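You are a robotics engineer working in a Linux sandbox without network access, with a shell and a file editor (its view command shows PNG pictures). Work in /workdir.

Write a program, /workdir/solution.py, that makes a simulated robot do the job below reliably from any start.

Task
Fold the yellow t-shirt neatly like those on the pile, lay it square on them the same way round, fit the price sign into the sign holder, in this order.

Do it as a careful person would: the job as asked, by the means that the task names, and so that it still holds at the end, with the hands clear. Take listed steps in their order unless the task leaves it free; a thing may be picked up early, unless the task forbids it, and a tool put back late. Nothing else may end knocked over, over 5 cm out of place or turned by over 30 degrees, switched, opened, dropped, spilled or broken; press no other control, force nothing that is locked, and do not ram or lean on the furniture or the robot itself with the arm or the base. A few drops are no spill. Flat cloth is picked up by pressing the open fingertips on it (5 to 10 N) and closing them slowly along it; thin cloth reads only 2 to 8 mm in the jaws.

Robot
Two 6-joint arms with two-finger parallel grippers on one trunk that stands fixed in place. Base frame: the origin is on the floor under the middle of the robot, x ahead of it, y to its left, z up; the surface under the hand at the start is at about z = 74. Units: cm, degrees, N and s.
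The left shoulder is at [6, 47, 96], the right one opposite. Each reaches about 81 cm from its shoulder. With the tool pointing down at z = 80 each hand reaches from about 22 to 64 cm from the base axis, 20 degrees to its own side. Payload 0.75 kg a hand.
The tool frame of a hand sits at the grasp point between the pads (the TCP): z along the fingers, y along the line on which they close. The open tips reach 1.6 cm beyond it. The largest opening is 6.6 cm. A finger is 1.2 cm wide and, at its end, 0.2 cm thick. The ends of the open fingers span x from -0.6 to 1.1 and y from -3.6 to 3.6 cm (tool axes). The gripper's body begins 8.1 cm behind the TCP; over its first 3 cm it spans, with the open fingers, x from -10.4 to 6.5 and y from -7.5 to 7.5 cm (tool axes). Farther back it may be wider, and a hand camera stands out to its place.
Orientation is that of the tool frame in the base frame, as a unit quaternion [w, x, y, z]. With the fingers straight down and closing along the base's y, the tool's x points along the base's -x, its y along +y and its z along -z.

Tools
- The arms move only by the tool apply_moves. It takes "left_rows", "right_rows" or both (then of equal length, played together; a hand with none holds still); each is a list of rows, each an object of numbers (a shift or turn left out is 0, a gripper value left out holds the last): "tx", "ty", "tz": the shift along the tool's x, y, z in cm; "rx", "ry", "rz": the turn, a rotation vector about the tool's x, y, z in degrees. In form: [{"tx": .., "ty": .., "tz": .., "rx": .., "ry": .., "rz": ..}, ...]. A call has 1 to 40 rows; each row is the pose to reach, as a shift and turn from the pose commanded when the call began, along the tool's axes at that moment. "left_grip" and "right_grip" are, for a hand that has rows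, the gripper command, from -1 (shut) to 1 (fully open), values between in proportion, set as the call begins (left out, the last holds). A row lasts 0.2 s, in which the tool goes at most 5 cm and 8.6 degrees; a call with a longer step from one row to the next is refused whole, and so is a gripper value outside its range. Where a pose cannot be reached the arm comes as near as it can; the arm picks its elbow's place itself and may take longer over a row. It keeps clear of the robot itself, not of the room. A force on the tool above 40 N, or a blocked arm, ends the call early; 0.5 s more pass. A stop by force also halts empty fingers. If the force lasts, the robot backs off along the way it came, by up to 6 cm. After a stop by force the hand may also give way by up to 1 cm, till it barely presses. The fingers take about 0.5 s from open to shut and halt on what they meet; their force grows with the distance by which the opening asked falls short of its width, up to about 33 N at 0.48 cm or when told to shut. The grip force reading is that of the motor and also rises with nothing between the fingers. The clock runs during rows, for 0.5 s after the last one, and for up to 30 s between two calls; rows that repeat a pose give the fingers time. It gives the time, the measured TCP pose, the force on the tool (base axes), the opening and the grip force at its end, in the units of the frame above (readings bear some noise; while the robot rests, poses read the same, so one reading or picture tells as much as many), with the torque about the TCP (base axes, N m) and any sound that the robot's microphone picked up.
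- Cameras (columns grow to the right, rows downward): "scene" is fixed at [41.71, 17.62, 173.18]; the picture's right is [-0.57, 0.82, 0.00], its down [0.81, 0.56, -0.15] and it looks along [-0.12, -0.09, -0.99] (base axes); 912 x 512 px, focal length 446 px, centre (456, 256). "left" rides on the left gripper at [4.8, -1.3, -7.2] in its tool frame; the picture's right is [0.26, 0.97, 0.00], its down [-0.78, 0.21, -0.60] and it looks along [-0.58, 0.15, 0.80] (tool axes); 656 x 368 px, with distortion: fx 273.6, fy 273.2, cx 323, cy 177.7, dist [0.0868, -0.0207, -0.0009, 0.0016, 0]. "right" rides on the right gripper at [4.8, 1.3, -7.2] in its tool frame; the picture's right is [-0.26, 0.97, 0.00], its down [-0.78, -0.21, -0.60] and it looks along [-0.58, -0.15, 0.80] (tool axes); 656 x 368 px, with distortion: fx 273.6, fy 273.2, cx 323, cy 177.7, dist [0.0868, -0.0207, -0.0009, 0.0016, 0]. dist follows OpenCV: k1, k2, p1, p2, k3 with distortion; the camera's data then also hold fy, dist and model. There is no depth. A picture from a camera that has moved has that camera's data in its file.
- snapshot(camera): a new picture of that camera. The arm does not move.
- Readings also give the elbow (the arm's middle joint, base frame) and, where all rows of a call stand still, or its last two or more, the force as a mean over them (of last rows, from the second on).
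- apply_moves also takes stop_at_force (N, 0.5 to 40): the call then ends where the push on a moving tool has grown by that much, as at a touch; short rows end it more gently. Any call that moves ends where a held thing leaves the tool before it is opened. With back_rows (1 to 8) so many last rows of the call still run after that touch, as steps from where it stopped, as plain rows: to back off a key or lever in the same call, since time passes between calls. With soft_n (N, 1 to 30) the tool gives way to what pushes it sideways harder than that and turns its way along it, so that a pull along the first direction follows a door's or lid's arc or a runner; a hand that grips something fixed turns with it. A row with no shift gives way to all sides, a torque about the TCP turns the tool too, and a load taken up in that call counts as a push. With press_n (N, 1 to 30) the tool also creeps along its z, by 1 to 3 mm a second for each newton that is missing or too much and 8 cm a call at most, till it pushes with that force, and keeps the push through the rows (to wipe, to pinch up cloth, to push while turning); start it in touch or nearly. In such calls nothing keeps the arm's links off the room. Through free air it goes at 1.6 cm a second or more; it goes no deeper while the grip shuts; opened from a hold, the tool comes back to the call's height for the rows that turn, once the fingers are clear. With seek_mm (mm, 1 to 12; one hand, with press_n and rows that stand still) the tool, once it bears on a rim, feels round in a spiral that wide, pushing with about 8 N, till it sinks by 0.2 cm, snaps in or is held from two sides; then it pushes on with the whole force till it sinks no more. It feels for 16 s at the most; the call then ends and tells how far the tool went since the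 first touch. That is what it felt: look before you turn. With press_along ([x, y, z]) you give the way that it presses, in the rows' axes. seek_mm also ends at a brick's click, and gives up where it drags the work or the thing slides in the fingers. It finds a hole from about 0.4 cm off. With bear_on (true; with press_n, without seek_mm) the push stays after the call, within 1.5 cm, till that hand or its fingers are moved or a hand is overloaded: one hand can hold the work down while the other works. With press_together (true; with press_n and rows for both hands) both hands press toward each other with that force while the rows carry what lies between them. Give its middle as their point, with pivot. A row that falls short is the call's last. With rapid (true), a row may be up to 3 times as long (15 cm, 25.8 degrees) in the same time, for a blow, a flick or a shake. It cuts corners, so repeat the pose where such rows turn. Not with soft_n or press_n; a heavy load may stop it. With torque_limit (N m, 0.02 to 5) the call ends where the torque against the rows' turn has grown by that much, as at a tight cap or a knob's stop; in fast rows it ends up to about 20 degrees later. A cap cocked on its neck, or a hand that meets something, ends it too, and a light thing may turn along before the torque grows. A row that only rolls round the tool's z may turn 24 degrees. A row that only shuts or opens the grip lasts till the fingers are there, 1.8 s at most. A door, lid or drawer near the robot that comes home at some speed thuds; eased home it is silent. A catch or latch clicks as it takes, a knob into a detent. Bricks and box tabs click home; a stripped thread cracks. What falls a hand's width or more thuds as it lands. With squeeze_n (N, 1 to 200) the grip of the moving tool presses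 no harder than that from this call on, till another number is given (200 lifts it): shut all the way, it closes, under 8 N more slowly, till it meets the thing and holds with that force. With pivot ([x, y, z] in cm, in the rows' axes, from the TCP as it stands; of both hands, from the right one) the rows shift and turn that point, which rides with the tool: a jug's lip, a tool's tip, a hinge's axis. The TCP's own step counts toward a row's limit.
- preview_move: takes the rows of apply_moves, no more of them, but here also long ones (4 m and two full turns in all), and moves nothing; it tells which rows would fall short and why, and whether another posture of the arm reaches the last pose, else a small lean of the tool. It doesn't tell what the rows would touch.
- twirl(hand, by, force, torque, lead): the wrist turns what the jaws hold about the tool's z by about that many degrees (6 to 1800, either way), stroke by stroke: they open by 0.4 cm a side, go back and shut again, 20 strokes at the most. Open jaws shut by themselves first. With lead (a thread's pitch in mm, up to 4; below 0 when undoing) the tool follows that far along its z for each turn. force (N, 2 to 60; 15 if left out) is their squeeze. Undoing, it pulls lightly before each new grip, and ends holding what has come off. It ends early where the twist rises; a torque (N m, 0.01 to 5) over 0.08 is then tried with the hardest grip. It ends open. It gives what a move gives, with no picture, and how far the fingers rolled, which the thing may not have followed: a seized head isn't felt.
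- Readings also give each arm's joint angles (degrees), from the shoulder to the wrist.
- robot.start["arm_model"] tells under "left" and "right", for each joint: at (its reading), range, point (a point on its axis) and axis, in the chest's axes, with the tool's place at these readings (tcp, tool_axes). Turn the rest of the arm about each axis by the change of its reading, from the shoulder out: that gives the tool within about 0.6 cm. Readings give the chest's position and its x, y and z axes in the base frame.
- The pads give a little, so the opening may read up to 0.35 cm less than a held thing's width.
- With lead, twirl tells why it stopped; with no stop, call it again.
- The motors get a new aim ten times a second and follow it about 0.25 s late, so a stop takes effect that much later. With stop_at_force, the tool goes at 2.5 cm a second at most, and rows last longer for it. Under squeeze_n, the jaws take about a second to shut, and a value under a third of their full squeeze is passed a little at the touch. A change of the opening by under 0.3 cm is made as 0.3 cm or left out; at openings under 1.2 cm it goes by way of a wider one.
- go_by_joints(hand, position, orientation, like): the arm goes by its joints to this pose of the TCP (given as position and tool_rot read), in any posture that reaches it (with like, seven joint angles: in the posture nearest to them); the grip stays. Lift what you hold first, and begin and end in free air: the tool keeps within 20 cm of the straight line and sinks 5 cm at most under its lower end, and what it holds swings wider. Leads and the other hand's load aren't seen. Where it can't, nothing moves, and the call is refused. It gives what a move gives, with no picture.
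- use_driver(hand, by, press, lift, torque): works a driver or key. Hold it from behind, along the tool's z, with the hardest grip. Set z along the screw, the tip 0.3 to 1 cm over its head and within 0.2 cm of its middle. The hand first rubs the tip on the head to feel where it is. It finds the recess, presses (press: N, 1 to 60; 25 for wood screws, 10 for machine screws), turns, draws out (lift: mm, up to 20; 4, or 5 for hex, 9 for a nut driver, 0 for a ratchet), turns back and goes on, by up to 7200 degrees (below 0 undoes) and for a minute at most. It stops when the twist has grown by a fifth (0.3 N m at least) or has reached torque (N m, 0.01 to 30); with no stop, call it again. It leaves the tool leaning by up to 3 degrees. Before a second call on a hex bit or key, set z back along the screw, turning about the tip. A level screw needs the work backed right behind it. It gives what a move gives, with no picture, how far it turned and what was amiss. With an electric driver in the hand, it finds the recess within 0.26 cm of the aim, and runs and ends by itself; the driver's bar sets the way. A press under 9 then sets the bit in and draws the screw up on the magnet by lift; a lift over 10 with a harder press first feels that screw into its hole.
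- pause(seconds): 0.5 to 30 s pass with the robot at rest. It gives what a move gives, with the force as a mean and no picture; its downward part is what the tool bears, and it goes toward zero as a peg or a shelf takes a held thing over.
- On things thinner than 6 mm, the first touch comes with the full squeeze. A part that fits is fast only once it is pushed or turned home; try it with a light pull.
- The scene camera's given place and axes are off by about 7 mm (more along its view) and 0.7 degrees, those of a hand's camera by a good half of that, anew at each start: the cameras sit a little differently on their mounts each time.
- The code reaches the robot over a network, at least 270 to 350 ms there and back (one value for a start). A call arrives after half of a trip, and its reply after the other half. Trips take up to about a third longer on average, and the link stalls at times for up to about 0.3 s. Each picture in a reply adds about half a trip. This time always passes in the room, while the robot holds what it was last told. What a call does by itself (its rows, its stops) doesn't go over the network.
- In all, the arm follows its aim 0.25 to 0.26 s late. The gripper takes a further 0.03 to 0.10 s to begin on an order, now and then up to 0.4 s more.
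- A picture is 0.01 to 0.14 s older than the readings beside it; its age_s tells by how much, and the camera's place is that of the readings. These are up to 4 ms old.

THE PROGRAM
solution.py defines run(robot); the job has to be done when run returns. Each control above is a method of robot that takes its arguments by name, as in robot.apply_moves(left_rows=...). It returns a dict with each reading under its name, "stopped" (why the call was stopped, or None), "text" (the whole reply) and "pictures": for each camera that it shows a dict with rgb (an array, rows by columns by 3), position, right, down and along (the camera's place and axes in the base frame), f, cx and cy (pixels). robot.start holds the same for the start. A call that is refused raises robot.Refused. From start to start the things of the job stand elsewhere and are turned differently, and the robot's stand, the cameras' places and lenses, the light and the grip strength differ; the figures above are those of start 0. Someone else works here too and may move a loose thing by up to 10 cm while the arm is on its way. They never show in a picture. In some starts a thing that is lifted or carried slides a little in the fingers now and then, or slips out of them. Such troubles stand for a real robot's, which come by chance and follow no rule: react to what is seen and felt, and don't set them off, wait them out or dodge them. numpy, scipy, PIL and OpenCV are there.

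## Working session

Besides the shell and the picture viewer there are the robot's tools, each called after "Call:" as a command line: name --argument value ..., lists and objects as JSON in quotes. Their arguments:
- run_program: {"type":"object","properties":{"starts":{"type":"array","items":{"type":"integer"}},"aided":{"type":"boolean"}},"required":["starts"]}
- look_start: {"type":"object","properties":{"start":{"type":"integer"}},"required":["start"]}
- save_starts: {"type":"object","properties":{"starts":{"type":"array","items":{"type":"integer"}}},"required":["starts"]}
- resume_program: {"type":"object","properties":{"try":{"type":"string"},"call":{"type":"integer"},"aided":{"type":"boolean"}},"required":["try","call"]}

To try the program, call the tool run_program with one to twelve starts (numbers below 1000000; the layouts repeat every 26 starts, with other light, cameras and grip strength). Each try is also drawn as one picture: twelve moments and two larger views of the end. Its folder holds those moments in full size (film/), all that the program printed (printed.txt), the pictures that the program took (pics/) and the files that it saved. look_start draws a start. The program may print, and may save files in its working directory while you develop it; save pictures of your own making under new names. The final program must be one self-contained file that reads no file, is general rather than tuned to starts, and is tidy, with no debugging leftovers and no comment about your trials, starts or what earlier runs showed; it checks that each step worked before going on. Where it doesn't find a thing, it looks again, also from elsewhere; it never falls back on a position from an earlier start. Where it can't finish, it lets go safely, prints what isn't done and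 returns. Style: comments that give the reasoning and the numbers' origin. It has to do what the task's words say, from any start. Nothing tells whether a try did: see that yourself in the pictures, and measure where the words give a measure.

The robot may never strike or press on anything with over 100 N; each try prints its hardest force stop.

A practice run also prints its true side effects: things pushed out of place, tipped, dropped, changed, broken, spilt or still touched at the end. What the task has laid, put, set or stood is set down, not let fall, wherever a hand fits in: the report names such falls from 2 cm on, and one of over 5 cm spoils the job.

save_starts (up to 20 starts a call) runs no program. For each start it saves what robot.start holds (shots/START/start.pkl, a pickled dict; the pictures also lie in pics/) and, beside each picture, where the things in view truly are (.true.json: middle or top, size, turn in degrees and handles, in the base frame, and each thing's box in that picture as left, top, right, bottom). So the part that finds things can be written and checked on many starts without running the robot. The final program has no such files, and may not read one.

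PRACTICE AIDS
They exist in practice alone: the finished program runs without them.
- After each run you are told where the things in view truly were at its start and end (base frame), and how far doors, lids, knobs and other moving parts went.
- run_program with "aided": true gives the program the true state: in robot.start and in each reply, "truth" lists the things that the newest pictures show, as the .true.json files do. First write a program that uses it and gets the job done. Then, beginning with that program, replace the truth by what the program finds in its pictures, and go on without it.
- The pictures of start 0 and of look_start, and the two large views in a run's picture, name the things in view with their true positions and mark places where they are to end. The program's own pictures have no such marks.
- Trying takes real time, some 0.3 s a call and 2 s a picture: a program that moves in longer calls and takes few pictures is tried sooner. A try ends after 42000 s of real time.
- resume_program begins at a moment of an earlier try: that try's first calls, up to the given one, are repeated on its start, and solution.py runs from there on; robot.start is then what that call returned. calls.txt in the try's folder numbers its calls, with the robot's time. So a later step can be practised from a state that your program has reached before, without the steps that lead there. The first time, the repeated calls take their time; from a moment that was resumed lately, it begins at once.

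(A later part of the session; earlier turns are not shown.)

```bash
cd /workdir; ls; ls src dev; wc -l src/*; cat mk.sh
```

```text
dev
mk.sh
pics
runs
shots
solution.py
src
start0
view
dev:
chain.py
clr.py
clr2.py
colors.py
cover.py
e1.py
e10.py
e11.py
e12.py
e13.py
e14.py
e15.py
e16.py
e17.py
e18.py
e19.py
e2.py
e3.py
e4.py
e5.py
e6.py
e7.py
e8.py
e9.py
fitclear.py
geo.py
heaps.py
lay.py
lib0.py
lib1.py
lib2.py
mock.py
mont.py
plan.py
plantest.py
pt2.py
pt3.py
pt4.py
reach.py
rows.py
shift.py
shift2.py
shift3.py
show.py
tag.py
tops.py
v1.py
v10.py
v11.py
v12.py
v13.py
v14.py
v15.py
v16.py
v17.py
v18.py
v19.py
v2.py
v3.py
v4.py
v5.py
v6.py
v7.py
v8.py
v9.py

src:
dev.py
p1.py
p2.py
p3.py
p4.py
p5.py
   38 src/dev.py
   98 src/p1.py
  274 src/p2.py
  357 src/p3.py
  257 src/p4.py
  342 src/p5.py
 1366 total
#!/bin/sh
cd /workdir; cat src/p1.py src/p2.py src/p3.py $(ls src/p4.py 2>/dev/null) src/p5.py src/dev.py dev/$1.py > solution.py
```

```bash
cd /workdir; cat src/p1.py src/p2.py
```

```text
"""Fold the yellow t-shirt, lay it on the pile, then fit the price sign into its holder.

Units are cm, degrees and N, in the base frame. A "heading" is an angle about the vertical,
0 being straight ahead.
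"""
import copy
from typing import NamedTuple

import cv2
import numpy as np
from scipy import ndimage
from scipy.optimize import least_squares, minimize
from scipy.spatial.transform import Rotation as Rot

TABLE = 74.0
HANDS = ("left", "right")
SHOULDER = {"left": np.array([6.0, 47.0, 96.0]), "right": np.array([6.0, -47.0, 96.0])}
UP = np.array([0.0, 0.0, 1.0])
TIP = 1.6                       # the fingertips' reach beyond the TCP

# Sizes of the things, as measured on them.
PILE_LONG, PILE_WIDE, PILE_TOP = 22.9, 18.9, 78.2
STACK_TOP = 81.5                # with the folded shirt on it
SIGN_WIDE, SIGN_THICK, SIGN_HIGH = 5.0, 1.2, 5.0
HOLDER_LONG, HOLDER_WIDE, HOLDER_TOP = 8.1, 4.3, 76.0
SLOT_LONG, SLOT_WIDE, SLOT_FLOOR = 5.3, 1.5, 74.6
MAY_STAY = (3.6, 22.0)          # a pile moved and turned by less is safely within 5 cm and 30 degrees


class Trouble(Exception):
    """A step did not work; the message says what was seen or felt."""


# ---------------------------------------------------------------- geometry

def vec(*values):
    return np.array(values, float)


def at(point, z):
    """The point moved to height z."""
    return vec(point[0], point[1], z)


def unit(v):
    return v / np.linalg.norm(v)


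def way(heading):
    angle = np.radians(heading)
    return np.stack([np.cos(angle), np.sin(angle), 0 * angle], -1)


def heading_of(v):
    return np.degrees(np.arctan2(v[..., 1], v[..., 0]))


def wrap(angle):
    return (angle + 180) % 360 - 180


def nearest_turn(angle, target, period=180):
    """The angle, plus whole periods, that is nearest to the target."""
    return angle + period * round((target - angle) / period)


def ramp(x, zero, one):
    return np.clip((x - zero) / (one - zero), 0, 1)


class Place:
    """A point on the table with a heading: the frame in which a flat thing is described."""

    def __init__(self, origin, heading):
        self.origin, self.heading = at(origin, 0), float(heading)
        self.ahead, self.left = way(heading), way(heading + 90)

    def __call__(self, ahead, left=0.0, z=0.0):
        return self.origin + self.ahead * ahead + self.left * left + UP * z

    def to_base(self, points):
        return self.origin + points @ np.array([self.ahead, self.left, UP])

    def to_own(self, points):
        return (points - self.origin) @ np.array([self.ahead, self.left, UP]).T

    def gap(self, other):
        """How far another place is from this one, and by how much it is turned."""
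        return np.linalg.norm(other.origin - self.origin), abs(wrap(other.heading - self.heading))

    def near(self, other, cm, degrees):
        return bool(np.all(np.array(self.gap(other)) <= (cm, degrees)))

    def outside(self, points, long, wide):
        """How far points lie outside a rectangle about the origin; negative within it."""
        own = np.abs(self.to_own(points))
        return np.maximum(own[..., 0] - long / 2, own[..., 1] - wide / 2)


# ---------------------------------------------------------------- arms

UPPER_ARM, FOREARM, HAND = 30.59, 30.0, 20.0      # from the robot's arm model


def aim(heading, tilt=0.0):
    """The tool pointing down, then tipped toward the heading; its jaws close level, across it."""
    z = way(heading) * np.sin(np.radians(tilt)) - UP * np.cos(np.radians(tilt))
    y = way(heading + 90)
    return Rot.from_matrix(np.stack([np.cross(y, z), y, z], 1))


def bearing(hand, point):
    return heading_of(point - SHOULDER[hand])


def distance(hand, points):
    return np.linalg.norm((points - SHOULDER[hand])[..., :2], axis=-1)


def reach(z, tilt=None):
    """How far from its shoulder a hand gets at height z, with that tilt or else with the best.

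    The shoulder's stop leaves the elbow 30.23 out and at z = 100.65 at the lowest.
    """
    if tilt is None:
        return 30.23 + np.sqrt(np.maximum((FOREARM + HAND) ** 2 - (z - 100.65) ** 2, 0))
    t = np.radians(tilt)
    return 30.23 + HAND * np.sin(t) + np.sqrt(np.maximum(FOREARM ** 2 - (z + HAND * np.cos(t) - 100.65) ** 2, 0))


def forearm(hand, point, turn):
    """For a pose of the tool: the reach to spare (cm) and the direction of the forearm."""
    wrist = point - HAND * turn.apply(UP) - SHOULDER[hand]
    out, span = np.hypot(*wrist[:2]), np.linalg.norm(wrist)
    rise = np.arctan2(wrist[2], out)
    straight = UPPER_ARM + FOREARM
    spare = straight - span if rise > np.radians(8.75) else FOREARM - np.hypot(out - 30.23, wrist[2] - 4.65)
    span = min(span, straight - 0.01)
    rise += np.arccos((UPPER_ARM ** 2 + span ** 2 - FOREARM ** 2) / (2 * UPPER_ARM * span))
    return spare, unit(wrist - UPPER_ARM * (unit(at(wrist, 0)) * np.cos(rise) + UP * np.sin(rise)))


def posture(hand, point, turn):
    """The reach to spare (cm) and the bend of the wrist (degrees, below 0 if bent upward)."""
    spare, direction = forearm(hand, point, turn)
    along = turn.apply(UP)
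    bend = np.degrees(np.arccos(np.clip(direction @ along, -1, 1)))
    return spare, np.copysign(bend, np.cross(direction, along) @ way(bearing(hand, point) + 90))


def swung(pose, pivot, axis, angle):
    turn = Rot.from_rotvec(axis * angle, degrees=True)
    return pivot + turn.apply(pose[0] - pivot), turn * pose[1]


def rolled(hand, pose, angle):
    """The pose after a turn of the forearm about its length."""
    return swung(pose, pose[0] - HAND * pose[1].apply(UP), forearm(hand, *pose)[1], angle)


def true_pose(hand, read, errors):
    """Where a tool is that is read at a pose, given the errors (waist, forearm, x, y) of its arm."""
    point, turn = swung(rolled(hand, read, errors[1]), SHOULDER[hand], UP, errors[0])
    return point + at(errors[2:], 0), turn


def read_pose(hand, true, errors):
    return rolled(hand, swung((true[0] - at(errors[2:], 0), true[1]), SHOULDER[hand], UP, -errors[0]), -errors[1])


def leaned(hand, point, turn, spare=1.2, least=0.0):
    """The pose, with the tool tipped away from the shoulder just enough to reach the point."""
    axis, options = way(bearing(hand, point) - 90), []
    for lean in np.arange(least, 125, 1.5):
        option = Rot.from_rotvec(axis * lean, degrees=True) * turn
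        room, bend = posture(hand, point, option)
        if bend < 114:                            # the wrist's stop is at 126
            if room >= spare:
                return point, option
            options.append((room, lean, option))
    return point, max(options)[2]


def radial(hand, point, least=0.0, twist=0.0):
    """The easiest pose at a point: the tool in the arm's own plane, twisted about its length."""
    return leaned(hand, point, aim(bearing(hand, point) + twist), least=least)


def carrying(hand, point, least=0.0, heading=None):
    """A pose for carrying cloth, aimed higher by the sag of the arm: 2 cm when it is stretched."""
    twist = 0.0 if heading is None else np.clip(wrap(heading - bearing(hand, point)), -110, 110)
    return radial(hand, point + UP * 2 * ramp(distance(hand, point), 50, 78), least, twist)


def touching(point, heading, tilt):
    """The pose in which both fingertips rest on a surface at that point."""
    turn = aim(heading, tilt)
    return point - TIP * turn.apply(UP) + UP * 0.5 * np.sin(np.radians(tilt)), turn


def level(hand, point, closing, least=0.0):
    """Heading and tilt for fingertips resting at a point, the jaws closing about along a heading.

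    Beyond 50 degrees of tilt the hand's camera would touch the surface.
    """
    options = []
    for off in (0, 10, -10, 20, -20, 30, -30, 45, -45, 60, -60, 75, -75, 90):
        heading = nearest_turn(closing + off - 90, bearing(hand, point))
        for tilt in np.arange(least, 48, 2.5):
            spare, bend = posture(hand, *touching(point, heading, tilt))
            if spare >= 1 and abs(bend) > 12:
                return heading, tilt
            options.append((spare, heading, tilt))
    return max(options)[1:]


def between(hand, a, b, share):
    """A pose on the way from a to b. Lean and twist are blended as seen from the arm's plane,
    for a nearly straight wrist that has to lean sideways makes the forearm roll over."""
    def parts(point, turn):
        own = Rot.from_euler("z", -bearing(hand, point), degrees=True) * turn * aim(0).inv()
        x, y, z = own.apply(UP)
        lean = vec(-y, x, 0) * np.arccos(np.clip(z, -1, 1)) / max(np.hypot(x, y), 1e-9)
        return lean + UP * (Rot.from_rotvec(lean).inv() * own).as_rotvec()[2]

    point = a[0] + (b[0] - a[0]) * share
    mixed = parts(*a) * (1 - share) + parts(*b) * share
    return point, (Rot.from_euler("z", bearing(hand, point), degrees=True) * Rot.from_rotvec(at(mixed, 0))
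                   * Rot.from_rotvec(UP * mixed[2]) * aim(0))


class Arms:
    """Moves the hands through poses (point, rotation) given in the base frame."""

    def __init__(self, robot):
        self.robot, self.reply = robot, robot.start
        self.errors = {hand: np.zeros(4) for hand in HANDS}
        self.aimed = {hand: self.pose(hand) for hand in HANDS}

    def reading(self, hand):
        w, x, y, z = self.reply[hand + "_tool_rot"]
        return np.array(self.reply[hand + "_position"], float), Rot.from_quat([x, y, z, w])

    def pose(self, hand):
        return true_pose(hand, self.reading(hand), self.errors[hand])

    def told(self, hand, pose):
        return read_pose(hand, pose, self.errors[hand])

    def set_errors(self, hand, errors):
        self.aimed[hand] = true_pose(hand, self.told(hand, self.aimed[hand]), errors)
        self.errors[hand] = errors

    def lag(self, hand):
        """Where the hand is, less where it is told to be: the soft joints trail and sag."""
        return self.pose(hand)[0] - self.aimed[hand][0]

    def opening(self, hand):
        return self.reply[hand + "_opening"]

    def play(self, rows, jaws=None, **options):
        """One row for each pose, jaws being openings in cm. True if all rows ran to their end."""
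        for first in range(0, len(next(iter(rows.values()))), 40):
            call = {hand + "_grip": float(np.clip(width / 3.3 - 1, -1, 1)) for hand, width in (jaws or {}).items()}
            for hand, poses in rows.items():
                origin, axes = self.told(hand, self.aimed[hand])
                steps = [[*axes.inv().apply(point - origin), *(axes.inv() * turn).as_rotvec(degrees=True)]
                         for point, turn in (self.told(hand, pose) for pose in poses[first:first + 40])]
                call[hand + "_rows"] = [dict(zip(("tx", "ty", "tz", "rx", "ry", "rz"), np.round(step, 3).tolist()))
                                        for step in steps]
            self.reply = self.robot.apply_moves(**call, **options)
            cut = bool(self.reply["stopped"]) or "out of reach" in self.reply["text"]
            for hand, poses in rows.items():
                self.aimed[hand] = poses[first:first + 40][-1]
            self.note(rows)  #DEV
            for hand in rows:
                if cut or "press_n" in options:
                    self.aimed[hand] = self.pose(hand)
            if cut:
                return False
        return True

    def cut_up(self, routes, step, keep_in_reach):
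        rows = {hand: [] for hand in routes}
        last = dict(self.aimed)
        for goals in zip(*routes.values()):
            goals = dict(zip(routes, goals))
            # A row may turn by 8.6 degrees at most.
            count = max(max(np.linalg.norm(point - last[hand][0]) / step,
                            np.degrees((last[hand][1].inv() * turn).magnitude()) / 7.5)
                        for hand, (point, turn) in goals.items())
            count = max(1, int(np.ceil(count - 1e-6)))
            for hand, goal in goals.items():
                for i in range(1, count):
                    pose = between(hand, last[hand], goal, i / count)
                    short = keep_in_reach and posture(hand, *pose)[0] < 0.8
                    rows[hand].append(leaned(hand, *pose, spare=0.8) if short else pose)
                rows[hand].append(goal)
            last.update(goals)
        return rows

    def move(self, routes, jaws=None, step=4.5, hold=0, **options):
        """Take each hand along its list of poses, in rows of that step, then hold for some rows.

        A call ends at a row that falls short, so the rest is sent again; not so after a collision.
        """
        routes = self.cut_up(routes, step, True)
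        for _ in range(4):
            rows = self.cut_up(routes, step, False)
            if self.play({hand: poses + poses[-1:] * hold for hand, poses in rows.items()}, jaws, **options):
                return True
            misses = sum(np.linalg.norm([point - self.pose(hand)[0] for point, _ in poses], axis=1)
                         for hand, poses in routes.items())
            rest = misses.argmin() + 2
            if self.reply["stopped"] or rest >= len(misses):
                break
            routes = {hand: poses[rest:] for hand, poses in routes.items()}
        return False

    def go(self, hand, *poses, jaws=None, **options):
        return self.move({hand: poses}, None if jaws is None else {hand: jaws}, **options)

    def settle(self, hand, pose, tries=3, **options):
        """Go to a pose, then aim past it by as much as the hand trails."""
        self.go(hand, pose, **options)
        for _ in range(tries):
            miss = pose[0] - self.pose(hand)[0]
            if np.linalg.norm(miss) < 0.15:
                break
            self.go(hand, (self.aimed[hand][0] + 0.8 * miss, pose[1]), hold=1)

    def touch_down(self, poses, jaws):
        """Bring the open fingertips from above to where they just touch, at these poses."""
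        self.move({hand: [leaned(hand, point + UP * height, turn, 0.6) for height in (7, 2.4)]
                   for hand, (point, turn) in poses.items()}, dict.fromkeys(poses, jaws))
        self.move({hand: [(point - at(self.lag(hand), -0.3), turn)] for hand, (point, turn) in poses.items()}, step=0.8)

    def lift(self, hands, height, **options):
        return self.move({hand: [leaned(hand, self.aimed[hand][0] + UP * height, self.aimed[hand][1])] for hand in hands}, **options)

    def set_jaws(self, jaws, **options):
        return self.play({hand: [self.aimed[hand]] for hand in jaws}, jaws, **options)

    def pressing(self, hand, force):
        """The options for a call that presses straight down."""
        return {"press_n": force, "press_along": self.aimed[hand][1].inv().apply(-UP).tolist()}

    def jump(self, hand, pose):
        """Go by the joints, elbow up and forearm unrolled; this also frees a locked, straight arm."""
        point, turn = self.told(hand, pose)
        x, y, z, w = turn.as_quat().tolist()
        waist = bearing(hand, pose[0]) * (1 if hand == "right" else -1)
        try:
            self.reply = self.robot.go_by_joints(hand=hand, position=point.tolist(), orientation=[w, x, y, z],
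                                                 like=[float(waist), 0, 0, 90, 0, float(posture(hand, *pose)[1]), 0])
        except self.robot.Refused:
            self.go(hand, pose)
            return
        self.aimed[hand] = self.pose(hand) if self.reply["stopped"] else pose
        self.note([hand])  #DEV

    def park(self, hands=HANDS):
        """Lift the hands and swing them out to the sides, out of the scene camera's view."""
        lifts = {hand: [leaned(hand, at(self.aimed[hand][0], max(self.aimed[hand][0][2], 96)), self.aimed[hand][1])]
                 for hand in hands if self.pose(hand)[0][2] < 95}
        if lifts:
            self.move(lifts)
        for hand in hands:
            pose = radial(hand, SHOULDER[hand] + way(30 if hand == "left" else -30) * 30 + UP * 14)
            if np.linalg.norm(self.pose(hand)[0] - pose[0]) > 5:
                self.jump(hand, pose)
```

```bash
cd /workdir; cat src/p3.py
```

```text
# ---------------------------------------------------------------- pictures

class Camera:
    """The camera of a picture, shifted and turned from where the picture says it is."""

    def __init__(self, picture, shift=np.zeros(3), turn=Rot.identity()):
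        self.position = np.array(picture["position"], float) + shift
        self.axes = turn.apply([picture["right"], picture["down"], picture["along"]])
        self.focal = vec(picture["f"], picture.get("fy", picture["f"]))
        self.centre = vec(picture["cx"], picture["cy"])
        self.dist = picture.get("dist")

    def project(self, points):
        own = (points - self.position) @ self.axes.T
        xy = own[..., :2] / np.maximum(own[..., 2:], 1e-3)
        if self.dist is not None:
            k1, k2, p1, p2, k3 = self.dist
            x, y = xy[..., 0], xy[..., 1]
            r2 = np.minimum(x * x + y * y, 3.0)       # the model folds back beyond the picture
            radial = 1 + k1 * r2 + k2 * r2 ** 2 + k3 * r2 ** 3
            xy = np.stack([x * radial + 2 * p1 * x * y + p2 * (r2 + 2 * x * x),
                           y * radial + p1 * (r2 + 2 * y * y) + 2 * p2 * x * y], -1)
        return xy * self.focal + self.centre


class View(Camera):
    """A picture, sorted into the colours of the job."""

    def __init__(self, picture, shift=np.zeros(3), turn=Rot.identity()):
        super().__init__(picture, shift, turn)
        # Colour ratios are taken relative to the green table's, which cancels the camera's
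        # colour cast and most of the shadows.
        rgb = cv2.GaussianBlur(picture["rgb"].astype(np.float32), (0, 0), 0.7)
        r, g, b = np.moveaxis(np.log(rgb + 4), -1, 0)
        ratios = np.stack([r - g, b - g, g], -1)
        greenish = (r - g < -0.1) & (b - g < -0.05) & (rgb[..., 1] > 50)
        table_colour = np.median(ratios[greenish], axis=0) if greenish.mean() > 0.02 else vec(-0.19, -0.25, 4.8)
        red, blue, light = np.moveaxis(ratios - table_colour, -1, 0).astype(np.float32)
        # Clusters as (red, blue): table (0, 0), cloth (0.4, -0.4), holder (0.7, -0.05), sign and
        # robot (0.3, 0.2), the print's mountain (0.1, 0.6) and sun (1.05, -0.15).
        neutral = ramp(blue + 0.5 * red, 0.08, 0.26) * ramp(red, 0.60, 0.45) * ramp(blue - red, 0.45, 0.30)
        self.maps = {
            "table": ramp(red, 0.26, 0.10) * ramp(red, -0.26, -0.16) * ramp(blue, 0.20, 0.10),
            "cloth": ramp(red, 0.12, 0.30) * ramp(blue + 1.3 * np.maximum(red - 0.42, 0), -0.05, -0.25),
            "holder": ramp(red, 0.25, 0.55) * ramp(blue, -0.32, -0.20) * ramp(light, -0.15, -0.35),
            "grey": neutral * ramp(light, 0.25, 0.05),
            "sign": ramp(red, 0.06, 0.24) * ramp(red, 0.60, 0.45) * ramp(blue, -0.15, -0.02) * ramp(light, -0.1, -0.4),
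            "mountain": ramp(blue, 0.35, 0.50) * ramp(light, -1.0, -0.8),
            "sun": ramp(red, 0.75, 0.90) * ramp(light, -0.65, -0.50),
            "light": light,
        }

    def sample(self, colour, points):
        """How much the picture shows of a colour at these points; NaN where they are out of view."""
        uv = self.project(points)
        return ndimage.map_coordinates(self.maps[colour], [uv[..., 1], uv[..., 0]], order=1, cval=np.nan)

    def sees(self, points):
        return ~np.isnan(self.sample("table", points))


class Chart:
    """A grid over the ground that the arms can reach, to see pictures as from straight above."""
    STEP = 0.25
    POINTS = np.stack(np.meshgrid(np.arange(15, 95, STEP), np.arange(-50, 75, STEP), 0.0, indexing="ij"), -1)[:, :, 0]

    @classmethod
    def of(cls, view, colour, z):
        return view.sample(colour, cls.POINTS + UP * z)

    @classmethod
    def cells(cls, points):
        cells = np.round((points - cls.POINTS[0, 0])[..., :2] / cls.STEP).astype(np.int32)
        return np.clip(cells, 0, np.array(cls.POINTS.shape[:2], np.int32) - 1)

    @classmethod
    def read(cls, chart, points):
        return chart[tuple(np.moveaxis(cls.cells(points), -1, 0))]

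    @classmethod
    def blobs(cls, mask, least):
        """The connected parts of at least that area (cm2), each as its points, largest first."""
        labels, count = ndimage.label(mask)
        sizes = np.bincount(labels.ravel(), minlength=count + 1) * cls.STEP ** 2
        return [cls.POINTS[labels == k] for k in np.argsort(-sizes) if k and sizes[k] >= least]


class Outline:
    """The edge of an upright prism, to be matched against the edge of a colour in a picture.

    corners run counter-clockwise in the thing's own frame. A side that faces the camera ends in
    the picture at the thing's foot, any other at its top.
    """

    def __init__(self, colour, corners, foot, top, closed=True, spacing=0.5):
        corners = np.array(corners, float)
        points, normals = [], []
        for a, b in list(zip(corners, np.roll(corners, -1, 0)))[:None if closed else -1]:
            count = max(1, round(np.linalg.norm(b - a) / spacing))
            points += [[*(a + (b - a) * (i + 0.5) / count), 0] for i in range(count)]
            normals += [unit(vec(b[1] - a[1], a[0] - b[0], 0))] * count
        self.colour, self.foot, self.top = colour, foot, top
        self.corners, self.points, self.normals = np.pad(corners, ((0, 0), (0, 1))), np.array(points), np.array(normals)

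    def edge(self, view, place):
        """Points along the edge as the camera sees it, and the outward directions there."""
        points = place.to_base(self.points)
        normals = place.to_base(self.normals) - place.origin
        points[:, 2] = np.where(np.sum((view.position - points) * normals, -1) > 0, self.foot, self.top)
        return points, normals

    def contrast(self, view, place, band):
        """Per edge point, the colour's share just inside minus just outside; NaN if unseen."""
        points, normals = self.edge(view, place)
        steps = np.array([-1, -0.6, -0.2, 0.2, 0.6, 1])[:, None, None] * band
        shares = view.sample(self.colour, points + normals * steps)
        return shares[:3].mean(0) - shares[3:].mean(0)

    def match(self, view, place, band):
        """The share of the edge that is in view, and its mean contrast there."""
        contrast = self.contrast(view, place, band)
        seen = ~np.isnan(contrast)
        return seen.mean(), contrast[seen].mean() if seen.any() else 0.0


class Block(Outline):
    """The outline of a small box, whose upright edges are a large part of what is seen."""

    def edge(self, view, place):
        rays = np.vstack([place.to_base(self.corners + UP * z) for z in (self.foot, self.top)]) - view.position
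        level = view.position + rays * (self.top - view.position[2]) / rays[:, 2:]
        hull = level[cv2.convexHull(level[:, :2].astype(np.float32), returnPoints=False).ravel()]
        sides = np.roll(hull, -1, 0) - hull
        lengths = np.linalg.norm(sides, axis=1)
        along = (np.arange(len(self.points)) + 0.5) / len(self.points) * lengths.sum()
        side = np.searchsorted(np.cumsum(lengths), along)
        ahead = sides[side] / lengths[side, None]
        return hull[side] + ahead * (along - (np.cumsum(lengths) - lengths)[side])[:, None], np.cross(ahead, UP)


def descend(cost, start, steps):
    start = np.array(start, float)
    simplex = np.vstack([start, start + np.diag(steps)])
    return minimize(cost, start, method="Nelder-Mead",
                    options={"initial_simplex": simplex, "xatol": 0.01, "fatol": 0.01})


def fit(view, outlines, guesses, bands):
    """The place, near one of the guesses, where the outlines match best; bands narrow in turn."""
    def cost(x, band):
        return -sum(np.nansum(outline.contrast(view, Place(x, x[2]), band)) for outline in outlines)

    size = np.linalg.norm(outlines[0].points, axis=1).mean()
    found = sorted(([*guess.origin[:2], guess.heading] for guess in guesses), key=lambda x: cost(x, bands[0]))[:4]
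    for band in bands:
        fits = [descend(lambda x: cost(x, band), x, [band, band, np.degrees(band / size)]) for x in found]
        found = [min(fits, key=lambda result: result.fun).x]
    return Place(found[0], found[0][2])


def box(long, wide):
    return [(-long / 2, -wide / 2), (long / 2, -wide / 2), (long / 2, wide / 2), (-long / 2, wide / 2)]


def mirrored(right_half):
    return right_half + [(ahead, -left) for ahead, left in right_half[::-1]]


def print_outlines(neck, z):
    """The sun and the blue mountain on the chest, for a shirt with its neck points that far ahead."""
    sun = [(neck - 12 + 1.5 * np.cos(a), -2.35 + 1.5 * np.sin(a)) for a in np.arange(12) * np.pi / 6]
    mountain = [(neck - 17.2, 0.3), (neck - 15.3, -0.6), (neck - 13, 1.0), (neck - 13, 2.4), (neck - 17.2, 5.2)]
    return [Outline("sun", sun, z, z), Outline("mountain", mountain, z, z)]


# A folded shirt from above, about the middle of its box, collar ahead.
FOLDED = mirrored([(-11, -4), (-10.3, -8.4), (0, -8.9), (8.8, -9), (9.6, -6.9), (11, -5.1), (9.9, -2)])
PILE_LOOK = [Outline("cloth", FOLDED, TABLE + 1, PILE_TOP - 0.3), *print_outlines(11, PILE_TOP)]
STACK_LOOK = [Outline("cloth", FOLDED, TABLE + 1, STACK_TOP - 1.5), *print_outlines(11, STACK_TOP)]
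# The spread shirt's lower half, about the middle of its hem.
FLAT_LOOK = [Outline("cloth", [(20, 15.5), (0, 15.5), (0, -15.5), (20, -15.5)], TABLE, TABLE + 0.4, closed=False)]
# The shirt doubled across, about the middle of that fold: the fold; the shoulders and the print.
NECK = 21.5
FOLD_LOOK = [Outline("cloth", [(6, 15.5), (0, 15.5), (0, -15.5), (6, -15.5)], TABLE, TABLE + 1, closed=False)]
CHEST_LOOK = [Outline("cloth", mirrored([(NECK - 4.5, -15), (NECK - 2.2, -8), (NECK, -5), (NECK - 1, -2)]),
                      TABLE, TABLE + 0.7, closed=False), *print_outlines(NECK, TABLE + 1)]
HOLDER_LOOK = [Block("holder", box(HOLDER_LONG, HOLDER_WIDE), TABLE + 0.5, HOLDER_TOP, spacing=0.25)]
# The lower half of the standing sign mirrors the table's green.
SIGN_LOOK = [Block("sign", box(SIGN_WIDE, SIGN_THICK), TABLE + SIGN_HIGH / 2, TABLE + SIGN_HIGH, spacing=0.2)]
FALLEN_SIGN_LOOK = [Block("sign", box(SIGN_WIDE, SIGN_HIGH), TABLE + SIGN_THICK / 2, TABLE + SIGN_THICK, spacing=0.3)]


def fingertip_offset(view, empty, tip, along):
    """Where a picture shows the shut fingers' tip, less where it is read; None if it is hidden.

    The fingers are the grey wedge that the picture without hands doesn't show.
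    """
    ray = tip - view.position
    place = Place(tip, heading_of(along - ray * along[2] / ray[2]))
    steps = np.arange(-6, 6, 0.1)
    own = np.stack(np.meshgrid(steps, steps, tip[2], indexing="ij"), -1)[:, :, 0]
    points = place.to_base(own)
    labels, count = ndimage.label(ndimage.binary_opening(view.sample("grey", points) - empty.sample("grey", points) > 0.4))
    if not count:
        return None
    wedge = own[labels == np.bincount(labels.ravel())[1:].argmax() + 1]
    back = wedge[:, 0].max() - wedge[:, 0]
    end = wedge[back < 0.25].mean(0)
    # The wedge widens by 0.9 cm for each cm; the gripper's body, if it hides the tip, is blunt.
    widths = [np.ptp(wedge[back < depth, 1]) for depth in (0.55, 1.55)]
    if widths[0] > 1.3 or not 0.8 < widths[1] < 3 or not view.sees(place(end[0] + 1, end[1], tip[2])[None])[0]:
        return None
    return place(end[0] + 0.3, end[1]) - place.origin


def fit_errors(picture, sightings):
    """The errors of the scene camera (shift, turn) and of both arms, from sightings of fingertips.

    A sighting is (hand, pose as read, the tip's pixel). An arm's waist and forearm are read
    wrongly by angles that cancel at the tip when the tool points down, 64 cm from the waist's
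    axis and 20 cm from the forearm's; with a straight wrist the tip is up to 3 cm off.
    """
    def misfit(x):
        camera = Camera(picture, x[:3], Rot.from_rotvec(x[3:6], degrees=True))
        errors = dict(zip(HANDS, x[6:].reshape(2, 4)))
        terms = [x[:6] / vec(0.6, 0.6, 1.0, 0.6, 0.6, 0.6)]
        for waist, roll, dx, dy in errors.values():
            terms.append([waist / 1.3, (roll + 3.2 * waist) / 0.6, dx / 0.3, dy / 0.3])
        for hand, read, pixel in sightings:
            point, turn = true_pose(hand, read, errors[hand])
            tip = point + TIP * turn.apply(UP)
            off = (camera.project(tip) - pixel) / camera.focal * (camera.position - tip)[2] / 0.15
            terms.append(off / (1 + off @ off / 9) ** 0.25)       # a stray sighting counts less
        return np.concatenate(terms)

    x = least_squares(misfit, np.zeros(14)).x
    return (x[:3], Rot.from_rotvec(x[3:6], degrees=True)), dict(zip(HANDS, x[6:].reshape(2, 4)))


# ---------------------------------------------------------------- finding things

def table_top(view, z=TABLE):
    """The part of the chart at height z that has the table behind it."""
    green = Chart.blobs(Chart.of(view, "table", z) > 0.5, 30)
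    mask = np.zeros(Chart.POINTS.shape[:2], np.uint8)
    if green:
        cells = Chart.cells(np.vstack([part for part in green if len(part) > len(green[0]) / 8]))
        cv2.fillConvexPoly(mask, cv2.convexHull(cells[:, ::-1].copy()), 1)
    return mask > 0


def best_small_thing(view, looks, blobs, band):
    """Fit each look to each blob. Gives the place and look that stand out best, or None."""
    found = []
    for blob in blobs:
        for look in looks:
            place = fit(view, look, [Place(blob.mean(0), heading) for heading in range(0, 180, 15)], (2 * band, band))
            seen, contrast = look[0].match(view, place, 2 * band)
            points, normals = look[0].edge(view, place)
            on_table = np.nanmean(view.sample("table", points + normals)) if seen else 0
            if seen > 0.7 and contrast > 0.48 and on_table > 0.4:
                found.append((contrast + 0.3 * on_table, place, look))
    return max(found, key=lambda option: option[0])[1:] if found else None


def find_holder(view):
    brown = ndimage.binary_opening(Chart.of(view, "holder", HOLDER_TOP) > 0.5) & table_top(view, HOLDER_TOP)
    brown &= distance("right", Chart.POINTS) < 85
    blobs = [blob for blob in Chart.blobs(brown, 8) if len(blob) * Chart.STEP ** 2 < 70]
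    found = best_small_thing(view, [HOLDER_LOOK], blobs, 0.4)
    return found and Place(found[0].origin, nearest_turn(found[0].heading, 90))


def find_sign(view, holder):
    """The sign's place and whether it stands; None if it isn't seen."""
    dark = (Chart.of(view, "sign", TABLE + 4) > 0.5) & ndimage.binary_erosion(table_top(view, TABLE + 4), iterations=2)
    dark &= (holder.outside(Chart.POINTS, HOLDER_LONG, HOLDER_WIDE) > 0) & (distance("right", Chart.POINTS) < 85)
    blobs = [blob for blob in Chart.blobs(ndimage.binary_opening(dark), 2.5) if len(blob) * Chart.STEP ** 2 < 45]
    found = best_small_thing(view, [SIGN_LOOK, FALLEN_SIGN_LOOK], blobs, 0.35)
    return found and (found[0], found[1] is SIGN_LOOK)


def find_pile(view, near=None, look=PILE_LOOK):
    """The pile's place, collar ahead: anywhere, or within 12 cm of where it was."""
    cloth = ndimage.binary_fill_holes(Chart.of(view, "cloth", PILE_TOP) > 0.5)
    spots = Chart.POINTS[::8, ::8][ndimage.binary_dilation(cloth, iterations=16)[::8, ::8]]
    headings = range(-180, 180, 12) if near is None else near.heading + np.arange(-36, 37, 12)
    suns = [blob.mean(0) for blob in Chart.blobs(Chart.of(view, "sun", PILE_TOP) > 0.5, 2) if len(blob) < 300]
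    guesses = [Place(sun + way(heading) + 2.35 * way(heading + 90), heading) for sun in suns for heading in headings]
    guesses += [Place(spot, heading) for spot in spots for heading in headings if abs(wrap(heading)) < 50]
    guesses = [guess for guess in guesses if near is None or np.linalg.norm(guess.origin - near.origin) < 12]
    if not guesses:
        return None
    place = fit(view, look, guesses, (2, 1, 0.5))
    seen, contrast = look[0].match(view, place, 1)
    return place if seen > 0.3 and contrast > 0.4 else None


def around(place, spread, turn):
    """Places within that many cm and degrees of a place."""
    steps = np.arange(-spread, spread + 0.1, 2)
    return [Place(place(ahead, left), place.heading + angle)
            for ahead in steps for left in steps for angle in np.arange(-turn, turn + 0.1, 6)]


def loose_cloth(view, pile):
    """The points of the table that the loose shirt covers in the picture, or None."""
    cloth = ndimage.binary_opening(ndimage.binary_fill_holes(Chart.of(view, "cloth", TABLE) > 0.5), iterations=2)
    hidden = np.zeros(cloth.shape, np.uint8)
    corners = np.pad(box(PILE_LONG + 2, PILE_WIDE + 2), ((0, 0), (0, 1)))
    rays = np.vstack([pile.to_base(corners + UP * z) for z in (TABLE, PILE_TOP)]) - view.position
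    shadow = view.position + rays * (TABLE - view.position[2]) / rays[:, 2:]
    cv2.fillConvexPoly(hidden, cv2.convexHull(Chart.cells(shadow)[:, ::-1].copy()), 1)
    blobs = Chart.blobs(cloth & (hidden == 0) & table_top(view), 25)
    return blobs[0] if blobs else None


def sleeve_ends(cloth):
    """The right and the left sleeve's end: the two points of the cloth that lie farthest apart."""
    hull = cloth[cv2.convexHull(cloth[:, :2].astype(np.float32), returnPoints=False).ravel()]
    gaps = np.linalg.norm(hull[:, None] - hull, axis=-1)
    return sorted(hull[list(np.unravel_index(gaps.argmax(), gaps.shape))], key=lambda end: end[1])


def whole_in_view(view, cloth):
    return all(view.sees(cloth + way(heading) * 1.5 + UP * TABLE).all() for heading in (0, 90, 180, 270))


def blob_near(view, colour, z, point, radius):
    """The largest patch of a colour whose middle is near a point, or None."""
    blobs = Chart.blobs(Chart.of(view, colour, z) > 0.5, 2)
    return next((blob for blob in blobs if np.linalg.norm(blob.mean(0) - at(point, 0)) < radius), None)


def find_flat(view, guess):
    """The middle of the hem, if the shirt lies spread out and face up about there."""
    place = fit(view, FLAT_LOOK, around(guess, 8, 18), (2, 1, 0.5))
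    seen, contrast = FLAT_LOOK[0].match(view, place, 1)
    mountain = blob_near(view, "mountain", TABLE + 1, place(27, 2.5), 7)
    log('FLAT', guess, place, seen, contrast, None if mountain is None else np.percentile(place.to_own(mountain)[:, :2], [5, 50], axis=0).ravel())  #DEV
    if seen < 0.5 or contrast < 0.4 or mountain is None:
        return None
    # The mountain's foot is 25.5 cm from the hem, unless the hem is tucked under.
    return place if np.percentile(place.to_own(mountain)[:, 0], 5) > 22 else None


def find_doubled(view, guess):
    """The middles of the fold and of the neck, if the shirt lies neatly doubled about there."""
    rough = around(fit(view, FOLD_LOOK + CHEST_LOOK, around(guess, 6, 12), (2,)), 2, 0)
    fold, chest = fit(view, FOLD_LOOK, rough, (1, 0.5)), fit(view, CHEST_LOOK, rough, (1, 0.5))
    neck = Place(chest(NECK), chest.heading)
    length, aside, _ = fold.to_own(neck.origin)
    matches = [FOLD_LOOK[0].match(view, fold, 1), CHEST_LOOK[0].match(view, chest, 1)]
    log('DOUBLED', guess, fold, length, aside, neck.heading - fold.heading, np.ravel(matches))  #DEV
    good = all(seen > 0.5 and contrast > 0.3 for seen, contrast in matches) and 19 < length < 25.5 and abs(aside) < 4.5
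    return (fold, neck) if good else None
```

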